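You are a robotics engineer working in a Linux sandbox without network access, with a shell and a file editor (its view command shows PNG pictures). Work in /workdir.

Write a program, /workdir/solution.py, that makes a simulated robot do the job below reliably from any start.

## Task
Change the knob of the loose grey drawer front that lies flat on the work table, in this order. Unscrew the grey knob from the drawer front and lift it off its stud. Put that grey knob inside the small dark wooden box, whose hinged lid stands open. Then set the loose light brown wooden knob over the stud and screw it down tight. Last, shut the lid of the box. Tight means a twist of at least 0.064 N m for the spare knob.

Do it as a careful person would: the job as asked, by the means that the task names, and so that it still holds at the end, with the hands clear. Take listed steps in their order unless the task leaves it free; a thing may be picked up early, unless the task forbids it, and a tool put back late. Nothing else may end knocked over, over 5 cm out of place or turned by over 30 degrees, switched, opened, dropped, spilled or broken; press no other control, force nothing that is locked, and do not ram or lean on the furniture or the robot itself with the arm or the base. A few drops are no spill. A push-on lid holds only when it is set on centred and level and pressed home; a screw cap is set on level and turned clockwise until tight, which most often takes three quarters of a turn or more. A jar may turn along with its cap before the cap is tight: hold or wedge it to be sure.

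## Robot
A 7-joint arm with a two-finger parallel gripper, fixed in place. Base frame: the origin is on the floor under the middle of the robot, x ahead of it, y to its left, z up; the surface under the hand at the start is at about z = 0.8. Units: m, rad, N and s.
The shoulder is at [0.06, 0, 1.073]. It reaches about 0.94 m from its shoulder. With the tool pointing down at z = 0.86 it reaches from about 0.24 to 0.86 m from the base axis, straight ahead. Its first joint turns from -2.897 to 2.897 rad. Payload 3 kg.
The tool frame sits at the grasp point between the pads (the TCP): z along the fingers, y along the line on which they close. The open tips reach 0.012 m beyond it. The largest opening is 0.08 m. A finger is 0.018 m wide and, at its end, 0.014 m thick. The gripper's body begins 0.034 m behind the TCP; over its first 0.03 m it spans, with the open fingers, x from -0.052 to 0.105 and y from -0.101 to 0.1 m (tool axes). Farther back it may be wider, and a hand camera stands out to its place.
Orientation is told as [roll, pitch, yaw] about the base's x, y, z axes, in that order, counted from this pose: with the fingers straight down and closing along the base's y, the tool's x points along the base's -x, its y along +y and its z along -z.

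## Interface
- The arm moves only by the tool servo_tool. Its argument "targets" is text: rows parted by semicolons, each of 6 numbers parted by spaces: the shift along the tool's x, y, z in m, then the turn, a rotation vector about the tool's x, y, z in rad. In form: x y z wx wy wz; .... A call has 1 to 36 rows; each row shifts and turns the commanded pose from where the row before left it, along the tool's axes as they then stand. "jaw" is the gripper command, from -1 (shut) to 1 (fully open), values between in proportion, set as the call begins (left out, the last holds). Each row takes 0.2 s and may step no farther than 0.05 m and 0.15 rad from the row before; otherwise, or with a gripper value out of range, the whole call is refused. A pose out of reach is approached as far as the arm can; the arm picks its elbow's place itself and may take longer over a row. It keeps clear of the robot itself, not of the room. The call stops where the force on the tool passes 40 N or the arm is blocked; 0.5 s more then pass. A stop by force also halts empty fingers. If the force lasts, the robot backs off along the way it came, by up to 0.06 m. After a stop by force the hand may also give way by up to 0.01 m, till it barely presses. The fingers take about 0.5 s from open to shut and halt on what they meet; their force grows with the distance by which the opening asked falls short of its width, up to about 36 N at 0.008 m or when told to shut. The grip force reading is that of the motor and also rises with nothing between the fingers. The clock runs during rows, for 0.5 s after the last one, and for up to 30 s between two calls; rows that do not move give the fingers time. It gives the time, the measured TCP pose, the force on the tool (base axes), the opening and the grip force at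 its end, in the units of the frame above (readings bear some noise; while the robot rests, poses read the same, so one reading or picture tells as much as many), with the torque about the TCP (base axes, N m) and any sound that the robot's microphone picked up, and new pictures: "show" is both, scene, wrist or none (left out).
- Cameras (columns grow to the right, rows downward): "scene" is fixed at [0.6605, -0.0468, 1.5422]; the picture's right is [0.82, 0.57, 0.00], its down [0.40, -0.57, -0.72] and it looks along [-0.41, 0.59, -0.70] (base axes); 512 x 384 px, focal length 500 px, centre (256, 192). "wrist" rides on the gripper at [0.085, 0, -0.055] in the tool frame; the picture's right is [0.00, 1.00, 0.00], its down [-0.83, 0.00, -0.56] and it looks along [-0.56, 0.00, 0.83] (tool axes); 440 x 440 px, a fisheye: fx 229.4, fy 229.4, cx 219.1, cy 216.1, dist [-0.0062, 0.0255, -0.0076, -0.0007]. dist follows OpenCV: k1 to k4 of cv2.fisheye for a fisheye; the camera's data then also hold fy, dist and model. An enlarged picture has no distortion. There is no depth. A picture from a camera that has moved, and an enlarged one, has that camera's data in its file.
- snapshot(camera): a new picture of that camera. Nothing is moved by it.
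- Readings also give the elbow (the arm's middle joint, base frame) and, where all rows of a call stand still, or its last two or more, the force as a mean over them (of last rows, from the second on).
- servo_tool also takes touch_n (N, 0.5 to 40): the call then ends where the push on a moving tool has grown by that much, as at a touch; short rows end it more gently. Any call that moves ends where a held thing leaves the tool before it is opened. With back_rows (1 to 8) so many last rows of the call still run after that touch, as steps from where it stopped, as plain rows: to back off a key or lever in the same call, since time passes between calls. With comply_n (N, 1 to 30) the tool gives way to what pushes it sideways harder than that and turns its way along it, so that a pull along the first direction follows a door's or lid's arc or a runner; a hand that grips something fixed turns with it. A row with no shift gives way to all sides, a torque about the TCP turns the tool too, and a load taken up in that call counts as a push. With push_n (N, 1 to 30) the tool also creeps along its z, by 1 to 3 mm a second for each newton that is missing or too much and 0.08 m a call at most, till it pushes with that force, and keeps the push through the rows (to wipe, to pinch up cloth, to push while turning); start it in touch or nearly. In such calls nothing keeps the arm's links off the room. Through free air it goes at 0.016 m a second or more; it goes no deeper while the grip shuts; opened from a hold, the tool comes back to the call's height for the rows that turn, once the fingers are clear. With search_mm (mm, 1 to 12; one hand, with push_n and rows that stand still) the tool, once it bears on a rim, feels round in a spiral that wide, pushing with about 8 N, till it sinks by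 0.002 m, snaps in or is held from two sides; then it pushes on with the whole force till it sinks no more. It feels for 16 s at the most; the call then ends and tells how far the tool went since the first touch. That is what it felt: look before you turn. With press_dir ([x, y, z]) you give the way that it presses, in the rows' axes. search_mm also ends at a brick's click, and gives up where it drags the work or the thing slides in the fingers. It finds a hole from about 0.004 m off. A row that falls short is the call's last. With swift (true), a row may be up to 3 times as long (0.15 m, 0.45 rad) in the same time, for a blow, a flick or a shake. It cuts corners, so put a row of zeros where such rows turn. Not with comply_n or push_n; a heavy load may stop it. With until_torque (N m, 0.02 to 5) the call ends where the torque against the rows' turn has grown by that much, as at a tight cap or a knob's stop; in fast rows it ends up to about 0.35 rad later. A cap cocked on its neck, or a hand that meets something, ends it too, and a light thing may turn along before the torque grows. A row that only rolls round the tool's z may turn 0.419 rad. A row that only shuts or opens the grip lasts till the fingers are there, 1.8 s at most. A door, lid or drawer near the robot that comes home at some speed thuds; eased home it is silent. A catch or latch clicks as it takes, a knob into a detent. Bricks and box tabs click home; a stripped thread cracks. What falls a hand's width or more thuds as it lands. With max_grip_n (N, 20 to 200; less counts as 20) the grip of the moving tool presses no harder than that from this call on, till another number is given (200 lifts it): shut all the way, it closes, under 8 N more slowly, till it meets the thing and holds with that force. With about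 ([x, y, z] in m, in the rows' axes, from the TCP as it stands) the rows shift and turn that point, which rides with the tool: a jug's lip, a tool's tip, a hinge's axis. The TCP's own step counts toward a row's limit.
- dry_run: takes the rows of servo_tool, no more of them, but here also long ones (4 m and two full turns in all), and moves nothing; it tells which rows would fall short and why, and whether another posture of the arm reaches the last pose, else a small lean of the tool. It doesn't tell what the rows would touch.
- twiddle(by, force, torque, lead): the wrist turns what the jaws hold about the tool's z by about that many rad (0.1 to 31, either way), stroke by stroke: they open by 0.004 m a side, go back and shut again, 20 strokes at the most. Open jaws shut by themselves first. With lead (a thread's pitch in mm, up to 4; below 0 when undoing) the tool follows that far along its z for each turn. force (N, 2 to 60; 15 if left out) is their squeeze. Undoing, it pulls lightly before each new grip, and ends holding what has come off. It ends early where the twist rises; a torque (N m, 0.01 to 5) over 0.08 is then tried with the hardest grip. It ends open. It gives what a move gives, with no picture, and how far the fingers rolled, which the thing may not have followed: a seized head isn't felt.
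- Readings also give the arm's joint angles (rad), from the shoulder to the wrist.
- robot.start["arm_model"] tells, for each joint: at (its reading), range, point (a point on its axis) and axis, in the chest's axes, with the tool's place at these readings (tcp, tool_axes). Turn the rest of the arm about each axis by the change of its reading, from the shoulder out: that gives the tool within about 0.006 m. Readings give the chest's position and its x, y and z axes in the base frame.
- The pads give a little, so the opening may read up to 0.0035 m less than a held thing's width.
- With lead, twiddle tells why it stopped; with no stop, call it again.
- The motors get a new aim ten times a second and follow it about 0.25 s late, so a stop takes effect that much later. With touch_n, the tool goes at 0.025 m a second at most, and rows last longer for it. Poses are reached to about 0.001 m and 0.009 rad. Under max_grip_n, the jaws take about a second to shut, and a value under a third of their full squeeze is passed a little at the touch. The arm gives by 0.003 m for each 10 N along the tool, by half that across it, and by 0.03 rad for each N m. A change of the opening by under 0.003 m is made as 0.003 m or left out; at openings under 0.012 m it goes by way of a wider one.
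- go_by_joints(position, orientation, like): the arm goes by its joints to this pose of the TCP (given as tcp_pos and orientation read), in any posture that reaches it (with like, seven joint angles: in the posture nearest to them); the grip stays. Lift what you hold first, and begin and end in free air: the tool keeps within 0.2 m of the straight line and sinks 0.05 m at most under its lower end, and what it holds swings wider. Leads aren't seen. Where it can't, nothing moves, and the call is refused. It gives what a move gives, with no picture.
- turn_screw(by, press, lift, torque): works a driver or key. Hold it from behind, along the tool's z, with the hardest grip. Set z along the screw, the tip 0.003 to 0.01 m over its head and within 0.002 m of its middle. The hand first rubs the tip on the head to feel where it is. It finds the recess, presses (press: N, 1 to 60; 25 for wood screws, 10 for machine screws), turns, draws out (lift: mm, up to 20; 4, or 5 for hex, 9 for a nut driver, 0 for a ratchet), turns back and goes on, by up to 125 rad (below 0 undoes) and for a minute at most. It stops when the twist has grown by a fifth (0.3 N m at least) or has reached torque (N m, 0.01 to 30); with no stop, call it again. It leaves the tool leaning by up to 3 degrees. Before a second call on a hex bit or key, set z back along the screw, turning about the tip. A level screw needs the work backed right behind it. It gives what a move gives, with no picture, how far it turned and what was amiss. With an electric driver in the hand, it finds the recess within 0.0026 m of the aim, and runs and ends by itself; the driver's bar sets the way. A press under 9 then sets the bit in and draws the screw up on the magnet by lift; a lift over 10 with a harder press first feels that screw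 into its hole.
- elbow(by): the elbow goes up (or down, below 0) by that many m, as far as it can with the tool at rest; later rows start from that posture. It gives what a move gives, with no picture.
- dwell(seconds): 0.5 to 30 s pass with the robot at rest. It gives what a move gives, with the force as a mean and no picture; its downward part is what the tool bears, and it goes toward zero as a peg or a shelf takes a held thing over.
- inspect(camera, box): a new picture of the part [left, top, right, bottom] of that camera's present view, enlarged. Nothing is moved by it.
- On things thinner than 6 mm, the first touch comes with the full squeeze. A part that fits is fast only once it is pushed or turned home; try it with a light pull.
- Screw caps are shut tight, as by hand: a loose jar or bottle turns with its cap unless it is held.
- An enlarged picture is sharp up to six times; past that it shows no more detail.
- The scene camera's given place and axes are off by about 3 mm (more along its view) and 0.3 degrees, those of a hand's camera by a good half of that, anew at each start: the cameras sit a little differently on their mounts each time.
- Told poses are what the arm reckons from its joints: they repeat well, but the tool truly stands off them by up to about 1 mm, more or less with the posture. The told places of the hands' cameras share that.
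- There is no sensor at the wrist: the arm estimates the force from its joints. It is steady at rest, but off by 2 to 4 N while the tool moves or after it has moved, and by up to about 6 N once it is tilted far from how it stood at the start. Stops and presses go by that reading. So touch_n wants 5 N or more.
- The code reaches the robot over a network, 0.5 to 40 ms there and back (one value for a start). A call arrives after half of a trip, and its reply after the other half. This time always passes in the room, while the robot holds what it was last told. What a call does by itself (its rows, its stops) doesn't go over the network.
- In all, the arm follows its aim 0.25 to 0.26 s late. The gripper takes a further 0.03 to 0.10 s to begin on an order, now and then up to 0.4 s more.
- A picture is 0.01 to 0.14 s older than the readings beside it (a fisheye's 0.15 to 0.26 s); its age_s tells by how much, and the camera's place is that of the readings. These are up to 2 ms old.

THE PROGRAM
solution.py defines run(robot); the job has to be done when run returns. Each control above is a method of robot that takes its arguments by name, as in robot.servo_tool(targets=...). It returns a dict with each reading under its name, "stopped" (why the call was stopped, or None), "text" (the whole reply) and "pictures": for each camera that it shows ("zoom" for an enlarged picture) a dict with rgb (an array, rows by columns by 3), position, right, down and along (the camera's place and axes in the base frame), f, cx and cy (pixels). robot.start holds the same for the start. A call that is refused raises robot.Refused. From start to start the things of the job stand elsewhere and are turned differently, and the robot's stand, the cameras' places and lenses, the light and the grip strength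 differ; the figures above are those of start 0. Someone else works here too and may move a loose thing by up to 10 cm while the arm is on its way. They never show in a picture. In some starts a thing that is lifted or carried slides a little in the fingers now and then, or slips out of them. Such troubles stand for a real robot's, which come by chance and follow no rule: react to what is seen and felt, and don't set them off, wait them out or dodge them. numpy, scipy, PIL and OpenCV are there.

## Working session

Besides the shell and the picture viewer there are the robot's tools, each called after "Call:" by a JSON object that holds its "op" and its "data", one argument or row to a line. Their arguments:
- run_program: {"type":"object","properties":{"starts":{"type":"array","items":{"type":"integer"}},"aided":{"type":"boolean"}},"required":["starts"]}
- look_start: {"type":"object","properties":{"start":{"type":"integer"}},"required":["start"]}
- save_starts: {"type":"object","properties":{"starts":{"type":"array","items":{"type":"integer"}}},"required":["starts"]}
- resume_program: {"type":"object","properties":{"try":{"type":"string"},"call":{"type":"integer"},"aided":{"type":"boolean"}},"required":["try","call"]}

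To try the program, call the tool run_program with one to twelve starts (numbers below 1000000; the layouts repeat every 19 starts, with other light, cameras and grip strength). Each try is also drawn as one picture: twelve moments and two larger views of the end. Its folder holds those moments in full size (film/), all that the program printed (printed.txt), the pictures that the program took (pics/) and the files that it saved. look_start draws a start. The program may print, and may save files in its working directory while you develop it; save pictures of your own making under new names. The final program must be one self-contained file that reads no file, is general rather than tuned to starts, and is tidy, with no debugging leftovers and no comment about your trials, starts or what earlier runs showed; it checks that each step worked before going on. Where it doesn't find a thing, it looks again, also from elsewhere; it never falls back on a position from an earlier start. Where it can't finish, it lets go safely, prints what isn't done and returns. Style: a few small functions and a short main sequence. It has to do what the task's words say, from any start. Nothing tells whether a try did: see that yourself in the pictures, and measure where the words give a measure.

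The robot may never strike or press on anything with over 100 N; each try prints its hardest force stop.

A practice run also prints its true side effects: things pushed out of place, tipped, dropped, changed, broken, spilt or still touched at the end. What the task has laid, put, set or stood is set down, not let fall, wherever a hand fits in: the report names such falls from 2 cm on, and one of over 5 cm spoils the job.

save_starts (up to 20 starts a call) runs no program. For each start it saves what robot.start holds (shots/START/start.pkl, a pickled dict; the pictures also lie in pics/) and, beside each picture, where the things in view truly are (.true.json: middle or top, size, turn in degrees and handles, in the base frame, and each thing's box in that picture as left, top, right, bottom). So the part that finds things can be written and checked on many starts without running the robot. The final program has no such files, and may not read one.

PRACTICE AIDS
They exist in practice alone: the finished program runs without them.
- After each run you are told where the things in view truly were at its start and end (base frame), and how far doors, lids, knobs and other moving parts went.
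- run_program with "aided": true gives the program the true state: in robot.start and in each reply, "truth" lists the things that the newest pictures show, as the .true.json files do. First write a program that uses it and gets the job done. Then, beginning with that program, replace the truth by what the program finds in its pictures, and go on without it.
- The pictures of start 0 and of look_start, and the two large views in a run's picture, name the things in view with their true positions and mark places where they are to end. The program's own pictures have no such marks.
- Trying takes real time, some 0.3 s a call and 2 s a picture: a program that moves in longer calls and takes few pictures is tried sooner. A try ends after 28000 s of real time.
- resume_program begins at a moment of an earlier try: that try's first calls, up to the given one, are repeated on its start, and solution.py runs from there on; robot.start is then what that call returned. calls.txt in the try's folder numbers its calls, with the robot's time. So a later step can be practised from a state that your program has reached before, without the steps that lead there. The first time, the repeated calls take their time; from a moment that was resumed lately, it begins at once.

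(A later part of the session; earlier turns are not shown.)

View /workdir/pics/sc0.png

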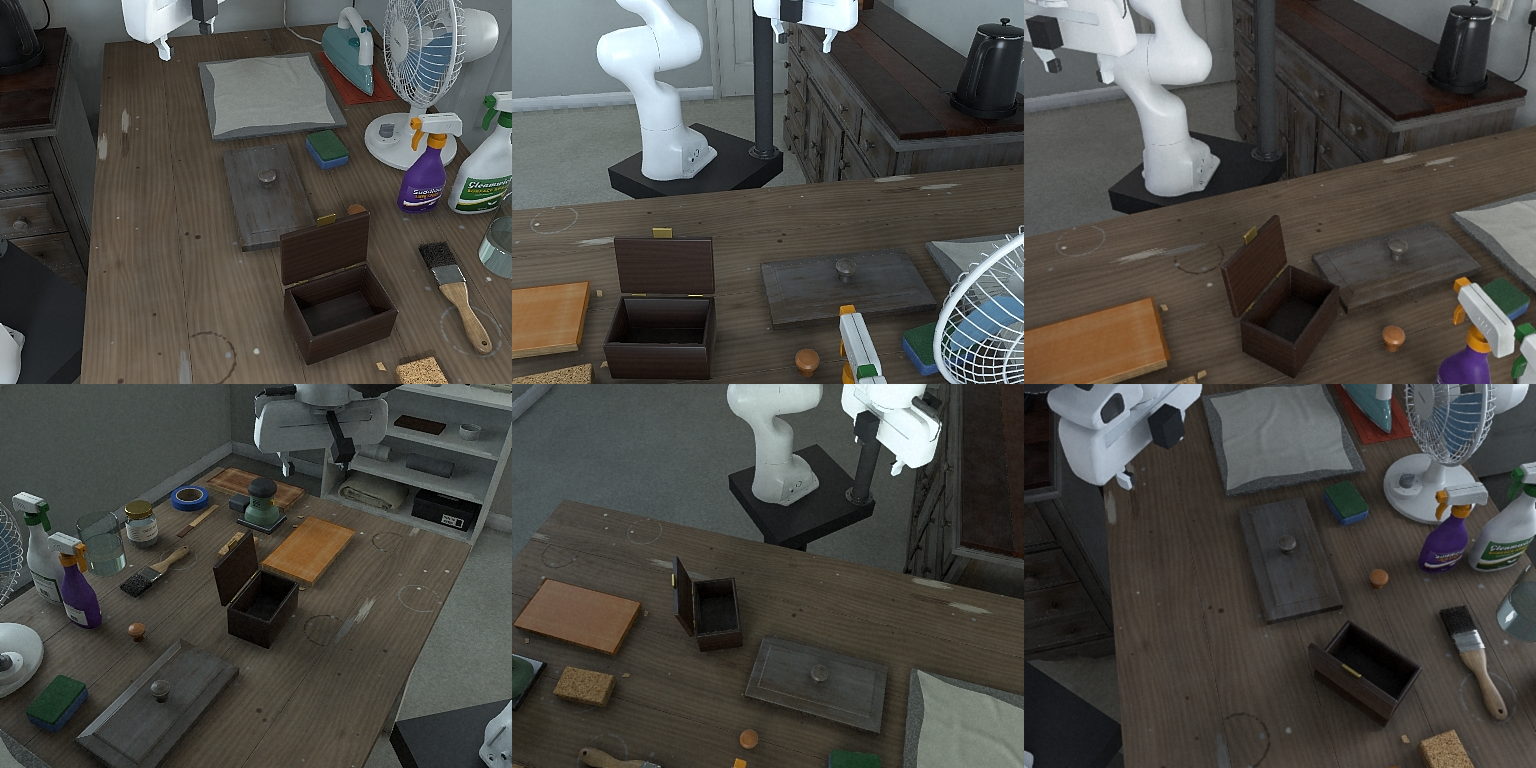

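View /workdir/pics/sc1.png

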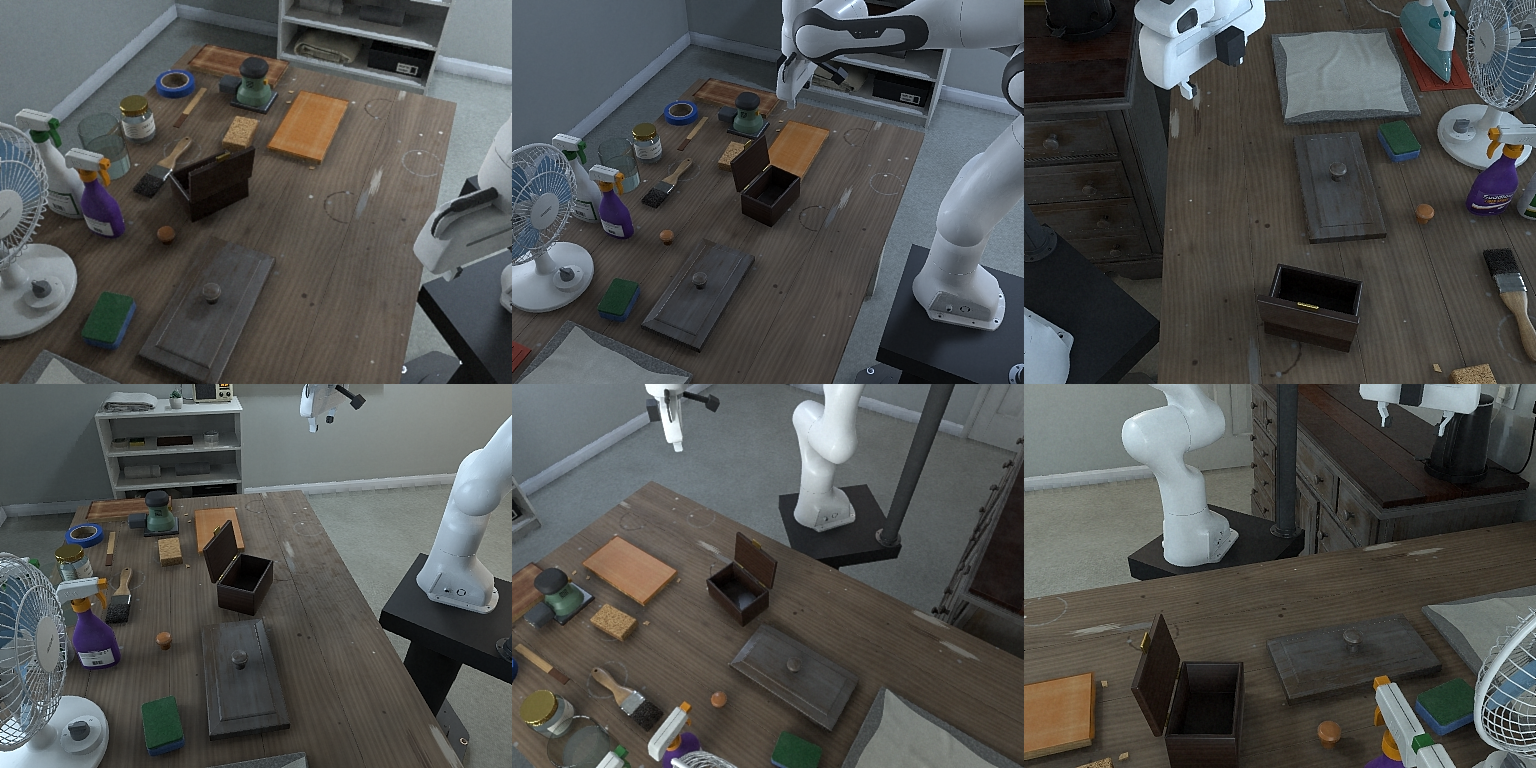

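View /workdir/pics/sc2.png

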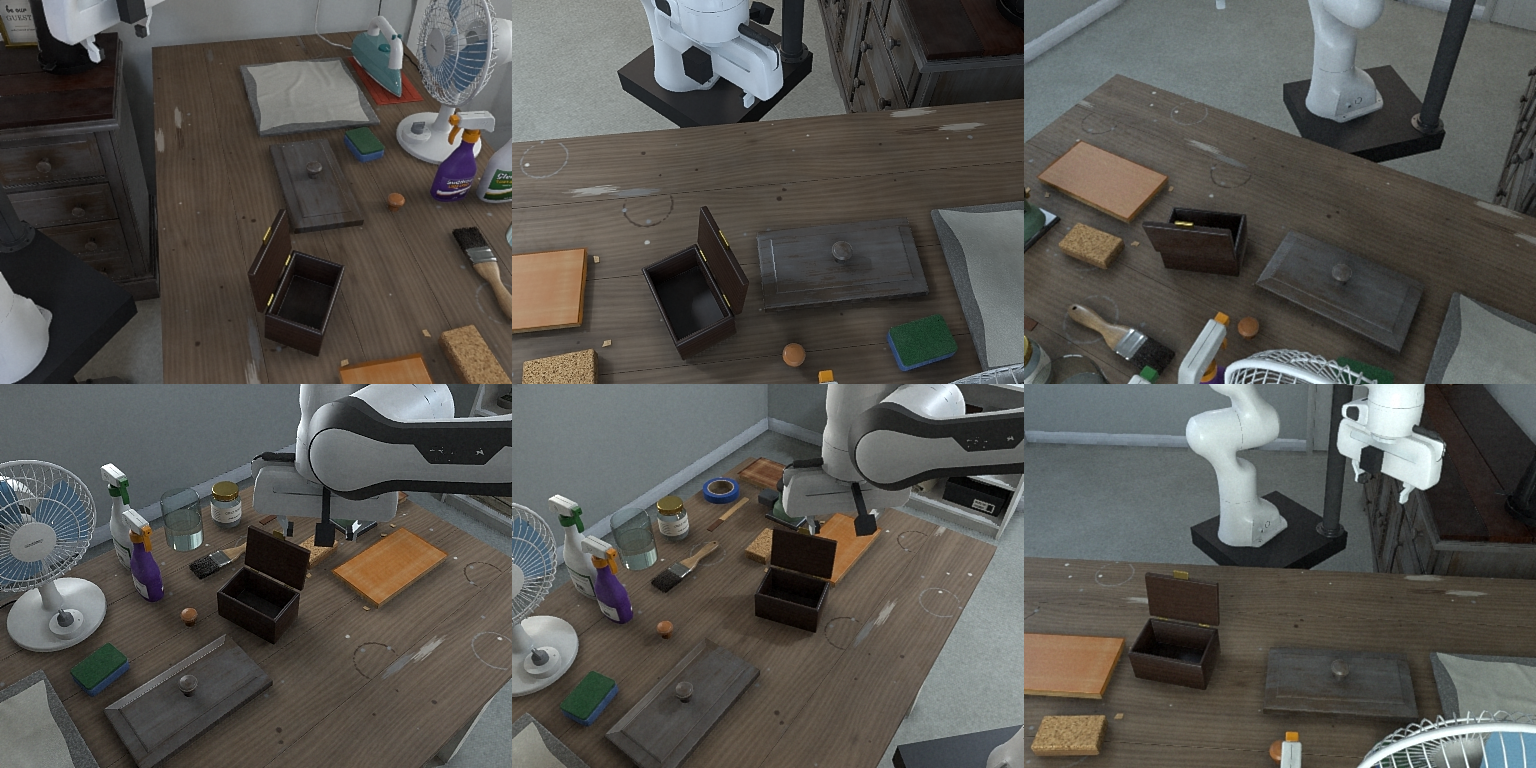

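```bash
cd /workdir; python3 -c "
import cv2,numpy as np
ims=[cv2.imread(f'shots/{s}/pics/000_wrist.png') for s in (0,2,3,7,13,14)]
cv2.imwrite(f'pics/w.png',np.vstack([np.hstack(ims[:3]),np.hstack(ims[3:])]))
"
mkdir -p dev; cat > dev/base.py <<'E'
import numpy as np, cv2, pickle
from scipy.spatial.transform import Rotation as Rot
DOWN = np.diag([-1.0, 1.0, -1.0])
def axes_of(r): return Rot.from_euler('xyz', r['orientation']).as_matrix() @ DOWN
def ori(yaw, pitch=0, roll=0):
    return Rot.from_euler('z', yaw).as_matrix() @ Rot.from_euler('y', pitch).as_matrix() @ Rot.from_euler('x', roll).as_matrix() @ DOWN
def brief(r):
    return ' | '.join(l for l in r['text'].split('\n') if not l.startswith(('chest','elbow','truth')))
class Arm:
    def __init__(s, robot):
        s.robot=robot; s.r=robot.start; s.n=0
    @property
    def p(s): return np.array(s.r['tcp_pos'])
    @property
    def R(s): return axes_of(s.r)
    def call(s, name, **k):
        r=getattr(s.robot,name)(**k)
        if 'tcp_pos' in r: s.r=r
        print(name,{a:b for a,b in k.items() if a!='targets'},'->',brief(r)[:900])
        return r
    def rows(s,p,R,step=0.04,turn=0.12):
        p0,R0=s.p,s.R
        w=Rot.from_matrix(R0.T@R).as_rotvec()
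        n=int(max(1,np.ceil(np.linalg.norm(p-p0)/step),np.ceil(np.linalg.norm(w)/turn)))
        out=[]
        for i in range(n):
            Ri=R0@Rot.from_rotvec(w*i/n).as_matrix()
            out.append(np.r_[Ri.T@(p-p0)/n,w/n])
        return out
    def go(s,p,R=None,step=0.04,turn=0.12,**k):
        R=s.R if R is None else R
        rows=s.rows(np.array(p,float),R,step,turn)
        for i in range(0,len(rows),36):
            r=s.servo(rows[i:i+36],**k)
        return r
    def servo(s,rows,**k):
        return s.call('servo_tool',targets='; '.join(' '.join('%.5f'%v for v in r) for r in rows),**k)
    def save(s,name,pic):
        pickle.dump(pic,open(name+'.pkl','wb'))
    def snap(s,name,cam='wrist'):
        r=s.robot.snapshot(camera=cam); s.save(name,r['pictures'][cam]); return r
    def zoom(s,name,pic,cam,P,half):
        u,v=project(pic,np.array(P))
        h,w=pic['rgb'].shape[:2]
        box=[int(max(0,u-half)),int(max(0,v-half)),int(min(w,u+half)),int(min(h,v+half))]
        r=s.robot.inspect(camera=cam,box=box); z=r['pictures']['zoom']; s.save(name,z)
        print('zoom',name,box,{a:(b if a!='rgb' else b.shape) for a,b in z.items()})
        return z
def project(pic,P):
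    d=(np.asarray(P,float)-pic['position'])@np.array([pic['right'],pic['down'],pic['along']]).T
    if pic.get('model')=='fisheye':
        r=np.hypot(d[...,0],d[...,1])+1e-12; t=np.arctan2(r,d[...,2]); k=pic['dist']
        s=t*(1+k[0]*t**2+k[1]*t**4+k[2]*t**6+k[3]*t**8)/r
    else: s=1/d[...,2]
    return np.stack([pic['cx']+pic['f']*s*d[...,0],pic['cy']+pic.get('fy',pic['f'])*s*d[...,1]],-1)
def thing(r,name):
    t=r['truth']; t=t['things'] if isinstance(t,dict) else t
    return next((x for x in t if x['name']==name),None)
E
cat > dev/e1.py <<'E'
def run(robot):
    a=Arm(robot)
    print(type(robot.start['truth']), robot.start['truth'])
    print([m for m in dir(robot) if not m.startswith('_')])
    K=np.array(thing(robot.start,'wooden knob')['centre'])
    B=np.array(thing(robot.start,'keepsake box')['centre'])
    sc=robot.start['pictures']['scene']
    a.zoom('s_knob',sc,'scene',K,40)
    a.zoom('s_box',sc,'scene',B+[0,0,.04],90)
    yaw=np.arctan2(K[1],K[0])
    R=ori(yaw); f=np.array([np.cos(yaw),np.sin(yaw),0])
    a.go(K+[0,0,.2]-0.05*f,R)
    r=a.snap('w1'); print(r['text'])
    a.zoom('w1z',r['pictures']['wrist'],'wrist',K,40)
    a.go(K+[0,0,.06]-0.06*f,R)
    r=a.snap('w2'); a.zoom('w2z',r['pictures']['wrist'],'wrist',K,45)
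    a.go(K+[0,0,.06],R)
    r=a.snap('w3'); a.zoom('w3z',r['pictures']['wrist'],'wrist',K,60)
    a.go(K+[0,0,.008],R,step=0.015)
    r=a.snap('w4'); a.zoom('w4z',r['pictures']['wrist'],'wrist',K,70)
    a.servo([np.zeros(6)]*3,jaw=-1,max_grip_n=20)
    r=a.snap('w5'); a.zoom('w5z',r['pictures']['wrist'],'wrist',K,70)
    r=a.call('twiddle',by=-20,force=20,lead=-1.0)
    r=a.snap('w6'); a.zoom('w6z',r['pictures']['wrist'],'wrist',K,70)
    print(r['truth'])
    a.go(a.p+[0,0,.04],step=0.005,touch_n=6)
    r=a.snap('w7'); a.zoom('w7z',r['pictures']['wrist'],'wrist',K+[0,0,.01],80)
    a.zoom('s_knob2',sc,'scene',K,40)
    print(r['truth'])
E
cat dev/base.py dev/e1.py > solution.py
```

```text
(no output)
```

View /workdir/pics/w.png

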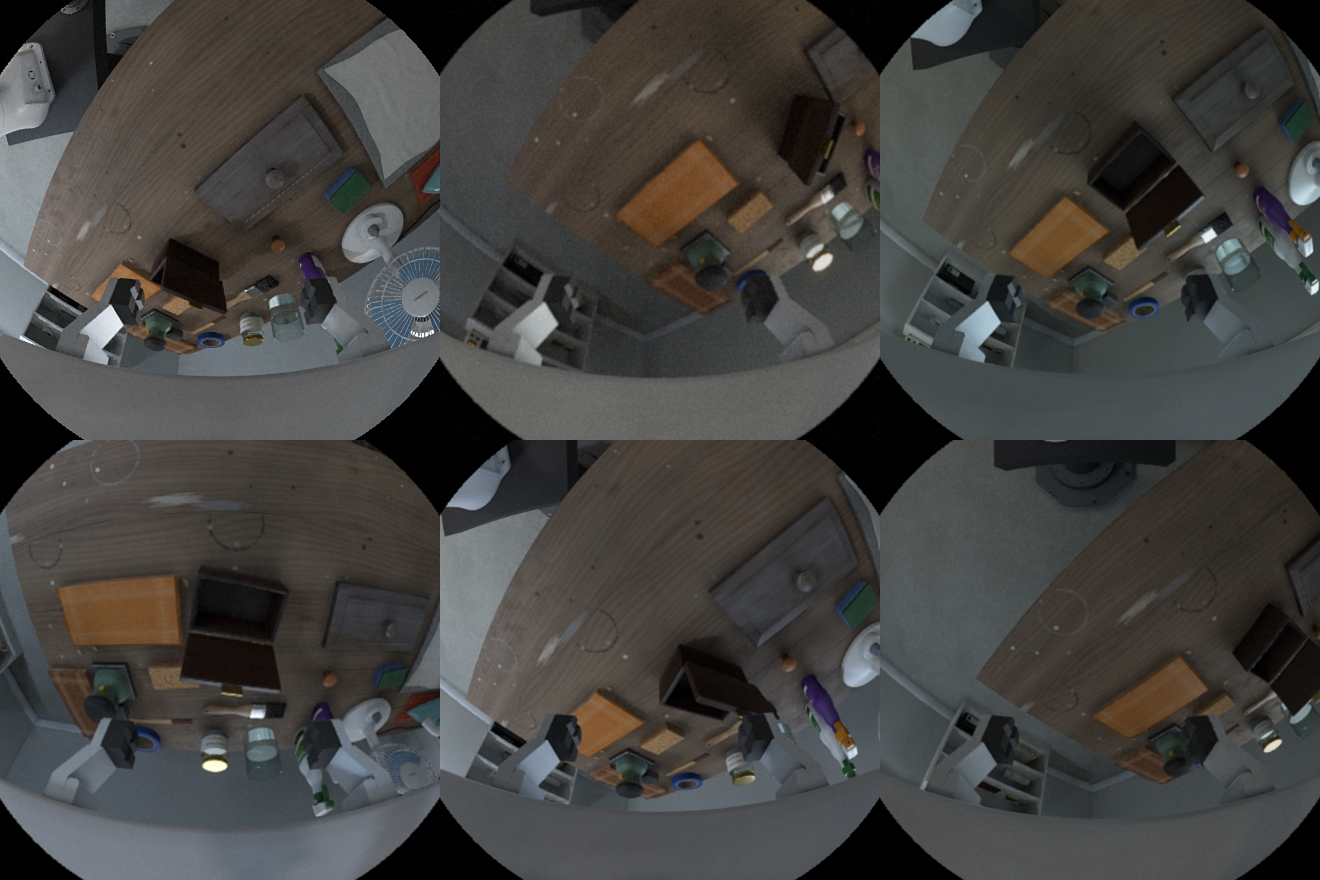

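Call:
{"op": "run_program", "data": {
  "starts": [0],
  "aided": true
}}

```text
start 0: the program ran to its end; ended at 81 s after 24 calls; force stops 0; side effects: none; picture: runs/002_start0/film.png
truly, at the start (base frame, m): spare drawer front middle [0.251, 0.583, 0.82], turned 135.0 degrees; wooden knob middle [0.251, 0.583, 0.845], turned 135.0 degrees; keepsake box middle [0.518, 0.392, 0.837], turned 55.0 degrees; keepsake box lid middle [0.464, 0.43, 0.925], turned to 100.0 degrees (shut 0.0, open 100.0); linen spray bottle trigger middle [0.495, 0.707, 0.98], turned to -0.0 degrees (shut 0.0, open 20.0)
truly, at the end (base frame, m): spare drawer front middle [0.25, 0.581, 0.82], turned 135.0 degrees; wooden knob middle [0.25, 0.581, 0.847], turned 6.0 degrees; keepsake box middle [0.518, 0.392, 0.837], turned 55.0 degrees; keepsake box lid middle [0.464, 0.43, 0.925], turned to 100.0 degrees (shut 0.0, open 100.0); spare knob middle [0.439, 0.622, 0.817], turned 45.0 degrees; cleaning sponge middle [0.29, 0.771, 0.816]; linen spray bottle trigger middle [0.495, 0.707, 0.98], turned to -0.0 degrees (shut 0.0, open 20.0); linen spray bottle middle [0.516, 0.728, 0.912], turned 45.0 degrees; desk fan speed dial middle [0.385, 0.873, 0.847], turned to 0.0 degrees (shut 0.0, open 120.0); desk fan middle [0.435, 0.923, 0.999], turned -45.0 degrees; desk fan vanes middle [0.406, 0.893, 1.065], turned to 0.0 degrees (shut 0.0, open 180.0); pressing mat middle [0.039, 0.902, 0.806], turned 45.0 degrees; linen dresser mat middle [0.039, 0.904, 0.813], its own corners [[0.044, 0.668, 0.815], [0.257, 0.875, 0.813], [0.037, 1.117, 0.815], [-0.176, 0.912, 0.813]], 100% lying open; surface cleaner bottle trigger middle [0.589, 0.773, 1.025], turned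 to -0.0 degrees (shut 0.0, open 20.0); paint brush middle [0.661, 0.562, 0.808], turned 133.0 degrees; surface cleaner bottle middle [0.615, 0.799, 0.935], turned 45.0 degrees
truly, parts that move: keepsake box lid turns from 0 (shut) to 100 (open) degrees: 100 at the start, 100 to 100 on the way, 100 at the end; linen spray bottle trigger turns from 0 (shut) to 20 (open) degrees: -0 at the start, -0 to -0 on the way, -0 at the end; desk fan vanes turns from 0 (shut) to 180 (open) degrees: 0 at the start, 0 to 0 on the way, 0 at the end; desk fan speed dial turns from 0 (shut) to 120 (open) degrees: 0 at the start, 0 to 0 on the way, 0 at the end; surface cleaner bottle trigger turns from 0 (shut) to 20 (open) degrees: -0 at the start, -0 to -0 on the way, -0 at the end
id', 'centre': [0.464, 0.43, 0.925], 'handles': [[0.456, 0.435, 0.983]], 'moves': 'turns', 'axis': [-0.58, -0.82, 0.0], 'pivot': [0.476, 0.421, 0.875], 'now': 100.0, 'shut_open': [0.0, 100.0]}, {'name': 'spare knob', 'centre': [0.439, 0.622, 0.817], 'size': [0.036, 0.035, 0.035], 'yaw': 45.0, 'tilt': 0, 'foot_top_z': [0.8, 0.835], 'handles': [[0.439, 0.622, 0.826]]}, {'name': 'cleaning sponge', 'centre': [0.29, 0.771, 0.816], 'corners': [[0.271, 0.821, 0.817], [0.236, 0.772, 0.803], [0.31, 0.72, 0.803], [0.344, 0.769, 0.803]], 'top_z': 0.832}, {'name': 'linen spray bottle trigger', 'centre': [0.495, 0.707, 0.98], 'handles': [[0.49, 0.702, 0.975]], 'moves': 'turns', 'axis': [0.71, -0.71, 0.0], 'pivot': [0.498, 0.709, 1.003], 'now': -0.0, 'shut_open': [0.0, 20.0]}, {'name': 'linen spray bottle', 'centre': [0.516, 0.728, 0.912], 'size': [0.099, 0.052, 0.225], 'yaw': 45.0, 'tilt': 0, 'foot_top_z': [0.8, 1.025]}, {'name': 'desk fan speed dial', 'centre': [0.385, 0.873, 0.847], 'handles': [[0.385, 0.873, 0.846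]], 'moves': 'turns', 'axis': [0.0, 0.0, -1.0], 'pivot': [0.385, 0.873, 0.836], 'now': 0.0, 'shut_open': [0.0, 120.0]}, {'name': 'desk fan', 'centre': [0.435, 0.923, 0.999], 'size': [0.268, 0.22, 0.399], 'yaw': -45.0, 'tilt': 0, 'foot_top_z': [0.8, 1.199], 'handles': [[0.432, 0.919, 0.937]]}, {'name': 'desk fan vanes', 'centre': [0.406, 0.893, 1.065], 'moves': 'turns', 'axis': [0.71, 0.71, 0.0], 'pivot': [0.424, 0.912, 1.065], 'now': 0.0, 'shut_open': [0.0, 180.0]}, {'name': 'pressing mat', 'centre': [0.039, 0.902, 0.806], 'size': [0.33, 0.36, 0.012], 'yaw': 45.0, 'tilt': 0, 'foot_top_z': [0.8, 0.812]}, {'name': 'linen dresser mat', 'centre': [0.039, 0.904, 0.813], 'corners': [[-0.176, 0.912, 0.813], [0.044, 0.668, 0.815], [0.257, 0.875, 0.813], [0.037, 1.117, 0.815]], 'top_z': 0.816, 'own_corners': [[0.044, 0.668, 0.815], [0.257, 0.875, 0.813], [0.037, 1.117, 0.815], [-0.176, 0.912, 0.813]], 'lies_open': 1.0}, {'name': 'surface cleaner bottle trigger', 'centre': [0.589, 0.773, 1.025], 'handles': [[0.585, 0.768, 1.02]], 'moves': 'turns', 'axis': [0.71, -0.71, 0.0], 'pivot': [0.592, 0.776, 1.048], 'now': -0.0, 'shut_open': [0.0, 20.0]}, {'name': 'paint brush', 'centre': [0.661, 0.562, 0.808], 'size': [0.22, 0.051, 0.017], 'yaw': 133.0, 'tilt': 0, 'foot_top_z': [0.8, 0.817], 'handles': [[0.705, 0.515, 0.808]]}, {'name': 'surface cleaner bottle', 'centre': [0.615, 0.799, 0.935], 'size': [0.111, 0.058, 0.27], 'yaw': 45.0, 'tilt': 0, 'foot_top_z': [0.8, 1.07]}]
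```

```bash
cd /workdir; ls -R runs/002_start0 | head -60; grep -v "^\[{\|^<class" runs/002_start0/printed.txt | cut -c1-1000; cat runs/002_start0/calls.txt | cut -c1-150
```

```text
runs/002_start0:
calls.txt
film
film.png
pics
printed.txt
s_box.pkl
s_knob.pkl
s_knob2.pkl
solution.py
w1.pkl
w1z.pkl
w2.pkl
w2z.pkl
w3.pkl
w3z.pkl
w4.pkl
w4z.pkl
w5.pkl
w5z.pkl
w6.pkl
w6z.pkl
w7.pkl
w7z.pkl

runs/002_start0/film:
00_0s.png
01_0s.png
02_5s.png
03_5s.png
04_5s.png
05_5s.png
06_78s.png
07_78s.png
08_78s.png
09_78s.png
10_81s.png
11_81s.png

runs/002_start0/pics:
000_scene.json
000_scene.png
000_wrist.json
000_wrist.png
001_zoom.json
001_zoom.png
002_zoom.json
002_zoom.png
004_wrist.json
004_wrist.png
005_zoom.json
005_zoom.png
007_wrist.json
007_wrist.png
008_zoom.json
008_zoom.png
010_wrist.json
010_wrist.png
011_zoom.json
011_zoom.png
['Refused', 'start']
zoom s_knob [227, 140, 307, 220] {'position': array([ 0.6605, -0.0468,  1.5422]), 'right': array([0.8205, 0.5716, 0.    ]), 'down': array([ 0.3986, -0.5722, -0.7168]), 'along': array([-0.4097,  0.5881, -0.6973]), 'f': 2401.6, 'cx': 203.2, 'cy': 249.6, 'age_s': 0.112, 'rgb': (384, 512, 3)}
zoom s_box [251, 210, 431, 384] {'position': array([ 0.6605, -0.0468,  1.5422]), 'right': array([0.8205, 0.5716, 0.    ]), 'down': array([ 0.3986, -0.5722, -0.7168]), 'along': array([-0.4097,  0.5881, -0.6973]), 'f': 1104.2, 'cx': 68.4, 'cy': -39.7, 'age_s': 0.076, 'rgb': (384, 512, 3)}
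servo_tool {} -> t: 2.6 | tcp_pos: [0.2314, 0.5375, 1.0459] | orientation: [0.0, 0.001, 1.168] | contact_force: [0.2, 0.4, 1.0] | torque: [0.07, -0.07, -0.02] | gripper_width: 0.08 | gripper_force: 0.2 | joint angles: [1.295, 0.073, -0.033, 2.044, 0.003, 1.026, 0.093] | joints allow a turn about the tool's z of: [1.92, -3.665]
taken
zoom w1z [178, 151, 258, 231] {'position': array([0.1968, 0.4583, 1.1021]), 'right': array([-9.194e-01,  3.933e-01,  3.000e-04]), 'down': array([0.3258, 0.7611, 0.5609]), 'along': array([ 0.2203,  0.5158, -0.8279]), 'f': 1214.0, 'cx': 226.2, 'cy': 358.8, 'age_s': 0.189, 'rgb': (440, 440, 3)}
servo_tool {} -> t: 4.0 | tcp_pos: [0.227, 0.5284, 0.9045] | orientation: [0.0, 0.0, 1.164] | contact_force: [0.8, -2.2, 0.4] | torque: [0.22, -0.03, 0.1] | gripper_width: 0.08 | gripper_force: 0.0 | joint angles: [1.333, 0.257, -0.068, 2.203, 0.028, 0.682, 0.08] | joints allow a turn about the tool's z of: [2.094, -4.363]
zoom w2z [172, 240, 262, 330] {'position': array([0.1925, 0.449 , 0.9609]), 'right': array([-9.185e-01,  3.953e-01,  6.000e-04]), 'down': array([0.3275, 0.7601, 0.5614]), 'along': array([ 0.2215,  0.5158, -0.8276]), 'f': 986.0, 'cx': 230.3, 'cy': -103.2, 'age_s': 0.181, 'rgb': (440, 440, 3)}
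servo_tool {} -> t: 5.0 | tcp_pos: [0.2512, 0.5825, 0.9046] | orientation: [0.0, 0.005, 1.162] | contact_force: [0.4, 0.0, 1.0] | torque: [0.23, -0.07, 0.01] | gripper_width: 0.08 | gripper_force: 0.1 | joint angles: [1.309, 0.405, -0.059, 1.97, 0.033, 0.771, 0.07] | joints allow a turn about the tool's z of: [2.443, -4.363]
zoom w3z [158, 166, 278, 286] {'position': array([0.2165, 0.5035, 0.9613]), 'right': array([-9.182e-01,  3.963e-01, -4.000e-04]), 'down': array([0.3283, 0.7613, 0.5592]), 'along': array([ 0.2219,  0.5134, -0.829 ]), 'f': 795.0, 'cx': 224.0, 'cy': 182.0, 'age_s': 0.195, 'rgb': (440, 440, 3)}
servo_tool {} -> t: 6.3 | tcp_pos: [0.2506, 0.5836, 0.8538] | orientation: [0.002, -0.009, 1.164] | contact_force: [1.8, -0.6, 0.6] | torque: [0.05, 0.19, 0.28] | gripper_width: 0.08 | gripper_force: 0.0 | joint angles: [1.299, 0.496, -0.044, 1.983, 0.037, 0.656, 0.066] | joints allow a turn about the tool's z of: [2.618, -4.363]
zoom w4z [146, 220, 286, 360] {'position': array([0.216 , 0.504 , 0.9095]), 'right': array([-0.9186,  0.3953,  0.0029]), 'down': array([0.3266, 0.7546, 0.5691]), 'along': array([ 0.2227,  0.5237, -0.8223]), 'f': 596.4, 'cx': 230.1, 'cy': -10.2, 'age_s': 0.167, 'rgb': (440, 440, 3)}
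servo_tool {'jaw': -1, 'max_grip_n': 20} -> t: 9.3 | tcp_pos: [0.2511, 0.5831, 0.854] | orientation: [0.002, -0.009, 1.164] | contact_force: [1.5, -0.3, 1.0] | mean force: [1.68, -0.43, 1.13] | torque: [0.03, 0.08, 0.16] | gripper_width: 0.035 | gripper_force: 16.8 | joint angles: [1.297, 0.494, -0.045, 1.984, 0.037, 0.654, 0.065] | joints allow a turn about the tool's z of: [2.618, -4.363]
zoom w5z [148, 220, 288, 360] {'position': array([0.2164, 0.5033, 0.9095]), 'right': array([-0.9186,  0.3952,  0.0024]), 'down': array([0.326 , 0.7544, 0.5697]), 'along': array([ 0.2234,  0.5241, -0.8218]), 'f': 597.8, 'cx': 223.5, 'cy': -10.2, 'age_s': 0.194, 'rgb': (440, 440, 3)}
twiddle {'by': -20, 'force': 20, 'lead': -1.0} -> t: 78.3 | tcp_pos: [0.2509, 0.581, 0.8558] | orientation: [-0.01, -0.002, -1.099] | contact_force: [2.9, -0.4, 0.2] | mean force: [2.89, -0.62, 0.18] | torque: [0.16, 0.14, -0.11] | gripper_width: 0.0539 | gripper_force: 0.0 | joint angles: [0.375, 0.789, 0.955, 1.925, -0.827, 0.895, -3.423] | fingers rolled: -16.581 | strokes: 6
zoom w6z [154, 213, 294, 353] {'position': array([0.212 , 0.656 , 0.9118]), 'right': array([ 0.8907,  0.4545, -0.0109]), 'down': array([ 0.3807, -0.7326,  0.5642]), 'along': array([ 0.2484, -0.5067, -0.8256]), 'f': 609.4, 'cx': 203.3, 'cy': 8.3, 'age_s': 0.175, 'rgb': (440, 440, 3)}
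servo_tool {'touch_n': 6} -> t: 80.7 | tcp_pos: [0.2514, 0.5813, 0.8952] | orientation: [-0.01, -0.002, -1.099] | contact_force: [0.7, -0.6, 0.5] | torque: [0.05, 0.05, -0.09] | gripper_width: 0.0539 | gripper_force: 0.1 | joint angles: [0.33, 0.73, 1.021, 1.925, -0.766, 0.951, -3.454] | joints allow a turn about the tool's z of: [6.109, -0.349]
zoom w7z [142, 161, 302, 321] {'position': array([0.2125, 0.6564, 0.951 ]), 'right': array([ 0.8907,  0.4545, -0.0113]), 'down': array([ 0.3808, -0.7324,  0.5644]), 'along': array([ 0.2483, -0.5071, -0.8254]), 'f': 559.6, 'cx': 211.0, 'cy': 147.0, 'age_s': 0.167, 'rgb': (440, 440, 3)}
zoom s_knob2 [227, 140, 307, 220] {'position': array([ 0.6605, -0.0468,  1.5422]), 'right': array([0.8205, 0.5716, 0.    ]), 'down': array([ 0.3986, -0.5722, -0.7168]), 'along': array([-0.4097,  0.5881, -0.6973]), 'f': 2401.6, 'cx': 203.2, 'cy': 249.6, 'age_s': 0.1, 'rgb': (384, 512, 3)}
1 0.0 s inspect
2 0.1 s inspect
3 2.6 s servo_tool
4 2.6 s snapshot
5 2.6 s inspect
6 4.0 s servo_tool
7 4.0 s snapshot
8 4.0 s inspect
9 5.0 s servo_tool
10 5.0 s snapshot
11 5.0 s inspect
12 6.3 s servo_tool
13 6.4 s snapshot
14 6.4 s inspect
15 9.3 s servo_tool
16 9.3 s snapshot
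17 9.4 s inspect
18 78.3 s twiddle
19 78.3 s snapshot
20 78.4 s inspect
21 80.7 s servo_tool
22 80.7 s snapshot
23 80.8 s inspect
24 80.8 s inspect
```

View /workdir/runs/002_start0/film.png

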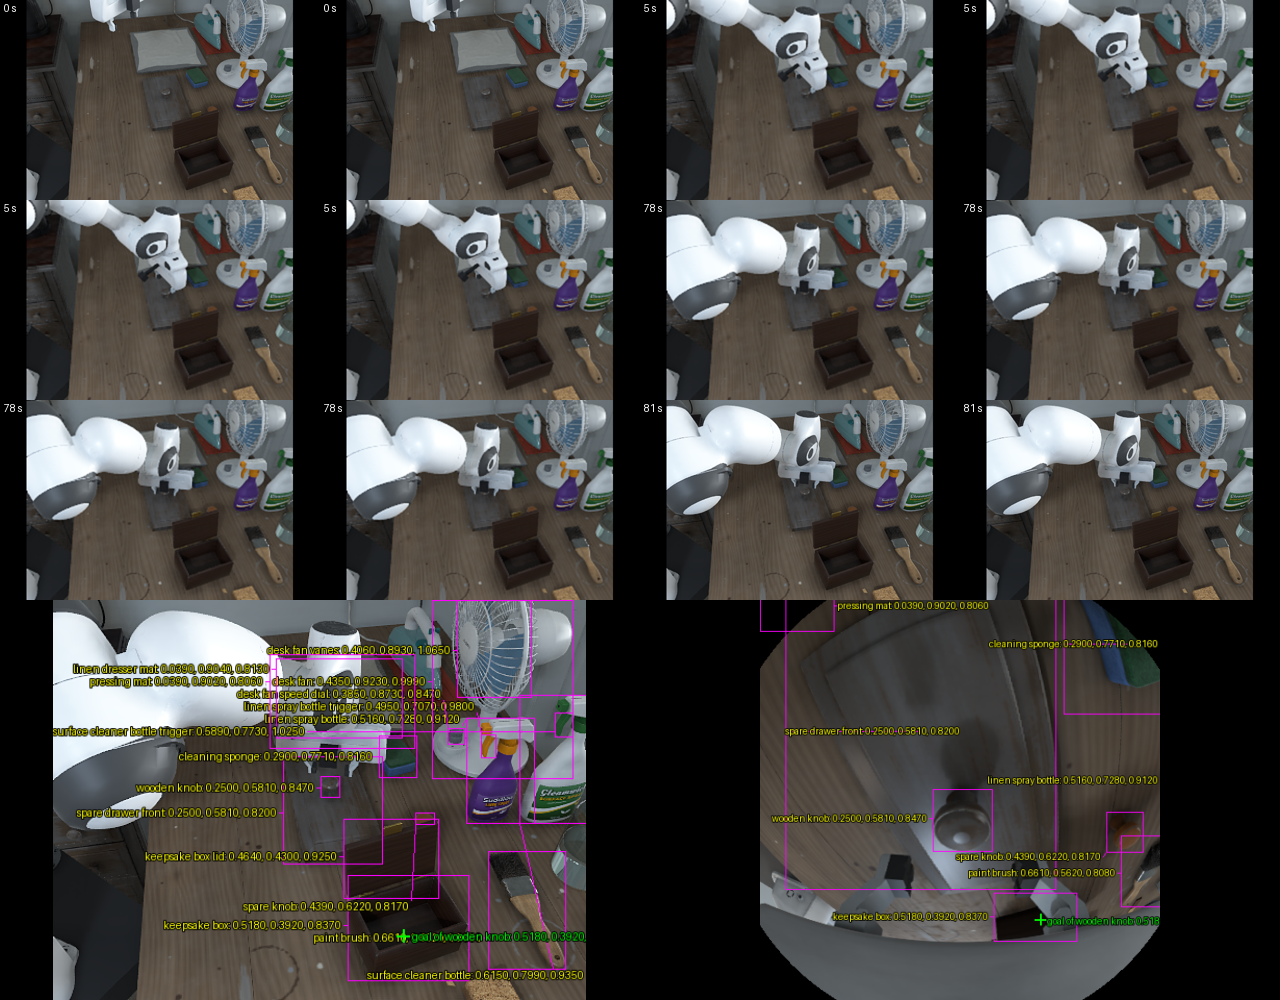

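```bash
cd /workdir; cat > dev/mont.py <<'E'
import sys,pickle,cv2,numpy as np
def load(f):
    if f.endswith('.pkl'): return pickle.load(open(f,'rb'))['rgb'][...,::-1].copy()
    return cv2.imread(f)
def mont(ims,out,cols=3,size=440,gain=1.0,names=None):
    T=[]
    for i,im in enumerate(ims):
        if im.ndim==2: im=cv2.cvtColor(im,cv2.COLOR_GRAY2BGR)
        s=size/max(im.shape[:2]); im=cv2.resize(im,None,fx=s,fy=s,interpolation=cv2.INTER_CUBIC if s>1 else cv2.INTER_AREA)
        t=np.zeros((size,size,3),np.uint8); t[:im.shape[0],:im.shape[1]]=np.clip(im[:size,:size]*gain,0,255)
        if names: cv2.putText(t,str(names[i]),(3,14),0,0.45,(0,255,255),1)
        T.append(t)
    while len(T)%cols: T.append(np.zeros_like(T[0]))
    cv2.imwrite(out,np.vstack([np.hstack(T[i:i+cols]) for i in range(0,len(T),cols)]))
if __name__=='__main__':
    out,cols,size,gain=sys.argv[1],int(sys.argv[2]),int(sys.argv[3]),float(sys.argv[4])
    fs=sys.argv[5:]
    mont([load(f) for f in fs],out,cols,size,gain,['/'.join(f.split('/')[1:]).replace('.pkl','') for f in fs])
E
R=runs/002_start0; python3 dev/mont.py pics/m.png 4 380 1.5 $R/s_knob.pkl $R/s_box.pkl $R/w1.pkl $R/w1z.pkl $R/w2.pkl $R/w2z.pkl $R/w3.pkl $R/w3z.pkl $R/w4z.pkl $R/w5.pkl $R/w5z.pkl $R/w7z.pkl
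```

```text
(no output)
```

View /workdir/pics/m.png

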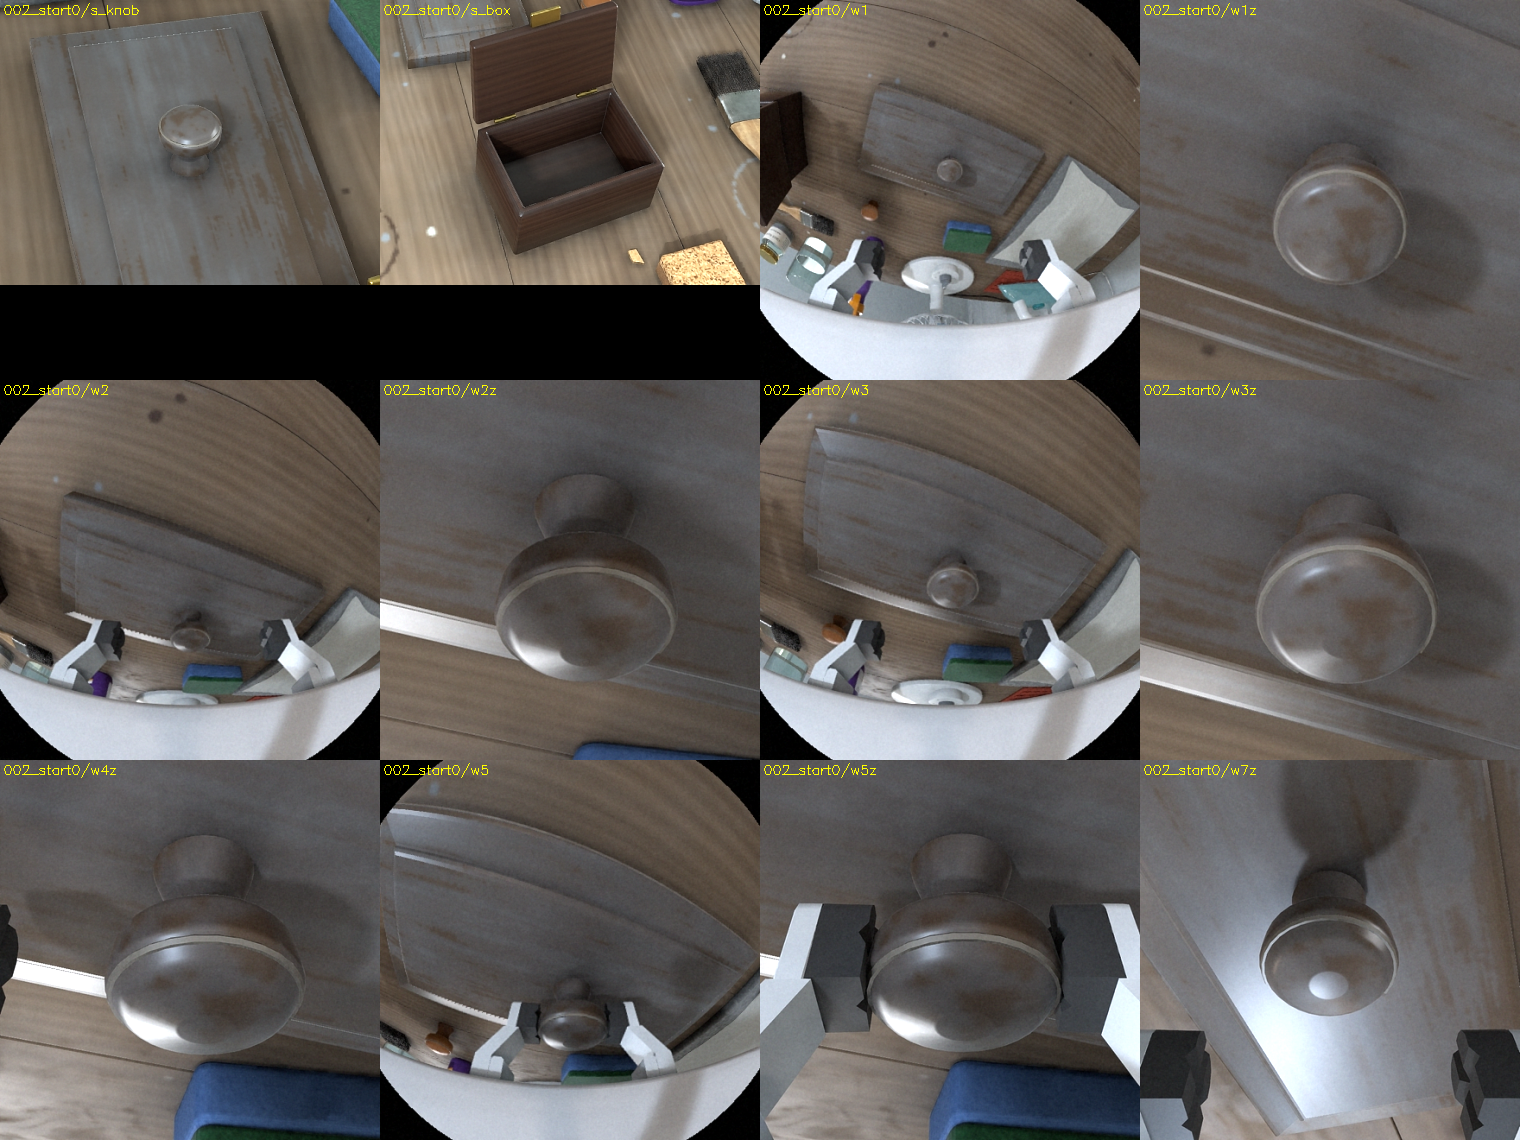

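```bash
cd /workdir; cat > dev/e2.py <<'E'
def tr(a):
    r=a.robot.snapshot(camera='wrist')
    for n in ('wooden knob','spare drawer front','spare knob'):
        t=thing(r,n)
        if t: print('   T',n,t['centre'],t['yaw'],t['tilt'])
    return r
def run(robot):
    a=Arm(robot)
    K=np.array(thing(robot.start,'wooden knob')['centre'])
    az=np.arctan2(K[1],K[0])
    print(robot.start['arm_model']['range'])
    y0=az-0.6
    a.go(K+[0,0,.1],ori(y0))
    a.go(K+[0,0,.008],ori(y0),step=0.015)
    Z=np.zeros(6)
    a.servo([Z]*3)
    for i in range(16):
        a.servo([Z]*3,jaw=-1,max_grip_n=20)
        a.servo([[0,0,0,0,0,-0.393]]*8+[Z]*3)
        a.servo([[0,0,-.002,0,0,0]]*2+[Z]*3)
        r=tr(a)
        k=thing(r,'wooden knob'); d=thing(r,'spare drawer front')
        if k['centre'][2]-d['centre'][2]>0.025+0.0004*i+0.003 and d['tilt']==0 and d['centre'][2]<0.8205 and i>2:
            a.servo([[0,0,-.002,0,0,0]]*3+[Z]*3); r=tr(a)
            d=thing(r,'spare drawer front')
            if d['centre'][2]<0.8205: break
            a.servo([[0,0,.002,0,0,0]]*3+[Z]*3)
        a.servo([[0,0,.0018,0,0,0]]*2+[Z]*3)
        a.servo([Z]*2,jaw=0.25)
        a.servo([[0,0,0,0,0,0.393]]*8)
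    a.go(a.p+[0,0,.02],step=0.005)
    r=a.snap('w7'); a.zoom('w7z',r['pictures']['wrist'],'wrist',K+[0,0,.0],80)
    a.zoom('s_knob2',robot.start['pictures']['scene'],'scene',K,30)
    tr(a)
E
cat dev/base.py dev/e2.py > solution.py
```

```text
(no output)
```

Call:
{"op": "run_program", "data": {
  "starts": [0],
  "aided": true
}}

```text
start 0: the program ran to its end; ended at 182 s after 120 calls; force stops 0; side effects: none; picture: runs/003_start0/film.png
truly, at the start (base frame, m): spare drawer front middle [0.251, 0.583, 0.82], turned 135.0 degrees; wooden knob middle [0.251, 0.583, 0.845], turned 135.0 degrees; keepsake box middle [0.518, 0.392, 0.837], turned 55.0 degrees; keepsake box lid middle [0.464, 0.43, 0.925], turned to 100.0 degrees (shut 0.0, open 100.0); linen spray bottle trigger middle [0.495, 0.707, 0.98], turned to -0.0 degrees (shut 0.0, open 20.0)
truly, at the end (base frame, m): spare drawer front middle [0.251, 0.583, 0.82], turned 136.0 degrees; wooden knob middle [0.251, 0.583, 0.851], turned 136.0 degrees; keepsake box middle [0.518, 0.392, 0.837], turned 55.0 degrees; keepsake box lid middle [0.464, 0.43, 0.925], turned to 100.0 degrees (shut 0.0, open 100.0); spare knob middle [0.439, 0.622, 0.817], turned 45.0 degrees; cleaning sponge middle [0.29, 0.771, 0.816]; linen spray bottle trigger middle [0.495, 0.707, 0.98], turned to -0.0 degrees (shut 0.0, open 20.0); linen spray bottle middle [0.516, 0.728, 0.912], turned 45.0 degrees; desk fan speed dial middle [0.385, 0.873, 0.847], turned to 0.0 degrees (shut 0.0, open 120.0); desk fan middle [0.435, 0.923, 0.999], turned -45.0 degrees; pressing mat middle [0.039, 0.902, 0.806], turned 45.0 degrees; linen dresser mat middle [0.039, 0.904, 0.813], its own corners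 [[0.044, 0.668, 0.815], [0.257, 0.875, 0.813], [0.037, 1.117, 0.815], [-0.176, 0.912, 0.813]], 100% lying open; desk fan vanes middle [0.406, 0.893, 1.065], turned to 0.0 degrees (shut 0.0, open 180.0); paint brush middle [0.661, 0.562, 0.808], turned 133.0 degrees; surface cleaner bottle trigger middle [0.589, 0.773, 1.025], turned to -0.0 degrees (shut 0.0, open 20.0); surface cleaner bottle middle [0.615, 0.799, 0.935], turned 45.0 degrees
truly, parts that move: keepsake box lid turns from 0 (shut) to 100 (open) degrees: 100 at the start, 100 to 100 on the way, 100 at the end; linen spray bottle trigger turns from 0 (shut) to 20 (open) degrees: -0 at the start, -0 to -0 on the way, -0 at the end; desk fan speed dial turns from 0 (shut) to 120 (open) degrees: 0 at the start, 0 to 0 on the way, 0 at the end; desk fan vanes turns from 0 (shut) to 180 (open) degrees: 0 at the start, 0 to 0 on the way, 0 at the end; surface cleaner bottle trigger turns from 0 (shut) to 20 (open) degrees: -0 at the start, -0 to -0 on the way, -0 at the end
-1.13, -5.81] | torque: [0.1, 0.04, -0.08] | gripper_width: 0.0345 | gripper_force: 17.5 | joint angles: [0.716, 0.565, 0.564, 1.962, -0.442, 0.738, -2.162] | joints allow a turn about the tool's z of: [5.061, -1.745]
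   T wooden knob [0.251, 0.583, 0.852] 136.0 0
   T spare drawer front [0.251, 0.583, 0.821] 136.0 0
   T spare knob [0.439, 0.622, 0.817] 45.0 0
servo_tool {} -> t: 177.6 | tcp_pos: [0.2512, 0.5829, 0.8599] | orientation: [0.002, 0.002, -2.579] | contact_force: [2.3, -1.6, -0.8] | mean force: [2.2, -2.02, -0.78] | torque: [0.12, 0.05, 0.01] | gripper_width: 0.0345 | gripper_force: 17.7 | joint angles: [0.716, 0.569, 0.562, 1.962, -0.445, 0.737, -2.161] | joints allow a turn about the tool's z of: [5.061, -1.745]
servo_tool {'jaw': 0.25} -> t: 178.7 | tcp_pos: [0.2512, 0.5829, 0.8599] | orientation: [0.002, 0.002, -2.579] | contact_force: [2.3, -1.4, -0.8] | mean force: [2.29, -1.45, -0.99] | torque: [0.13, 0.06, 0.02] | gripper_width: 0.0495 | gripper_force: 0.1 | joint angles: [0.716, 0.569, 0.562, 1.962, -0.445, 0.737, -2.161] | joints allow a turn about the tool's z of: [5.061, -1.745]
servo_tool {} -> t: 180.9 | tcp_pos: [0.2515, 0.583, 0.8596] | orientation: [0.0, 0.0, 0.553] | contact_force: [2.4, 0.2, 1.2] | torque: [0.12, 0.38, 0.0] | gripper_width: 0.0495 | gripper_force: 0.1 | joint angles: [1.248, 0.485, 0.007, 1.977, -0.005, 0.677, 0.703] | joints allow a turn about the tool's z of: [1.92, -4.887]
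servo_tool {} -> t: 182.4 | tcp_pos: [0.2516, 0.5826, 0.8797] | orientation: [0.002, -0.002, 0.559] | contact_force: [1.0, 0.7, -0.5] | torque: [0.1, -0.04, 0.02] | gripper_width: 0.0495 | gripper_force: 0.1 | joint angles: [1.243, 0.447, 0.01, 1.981, -0.007, 0.712, 0.698] | joints allow a turn about the tool's z of: [1.92, -4.887]
zoom w7z [140, 173, 300, 333] {'position': array([0.1783, 0.5364, 0.9358]), 'right': array([-0.5305,  0.8476,  0.0022]), 'down': array([0.7008, 0.4372, 0.5637]), 'along': array([ 0.4769,  0.3006, -0.826 ]), 'f': 549.0, 'cx': 217.2, 'cy': 113.6, 'age_s': 0.167, 'rgb': (440, 440, 3)}
zoom s_knob2 [237, 150, 297, 210] {'position': array([ 0.6605, -0.0468,  1.5422]), 'right': array([0.8205, 0.5716, 0.    ]), 'down': array([ 0.3986, -0.5722, -0.7168]), 'along': array([-0.4097,  0.5881, -0.6973]), 'f': 3202.1, 'cx': 185.6, 'cy': 268.8, 'age_s': 0.09, 'rgb': (384, 512, 3)}
   T wooden knob [0.251, 0.583, 0.851] 136.0 0
   T spare drawer front [0.251, 0.583, 0.82] 136.0 0
   T spare knob [0.439, 0.622, 0.817] 45.0 0
```

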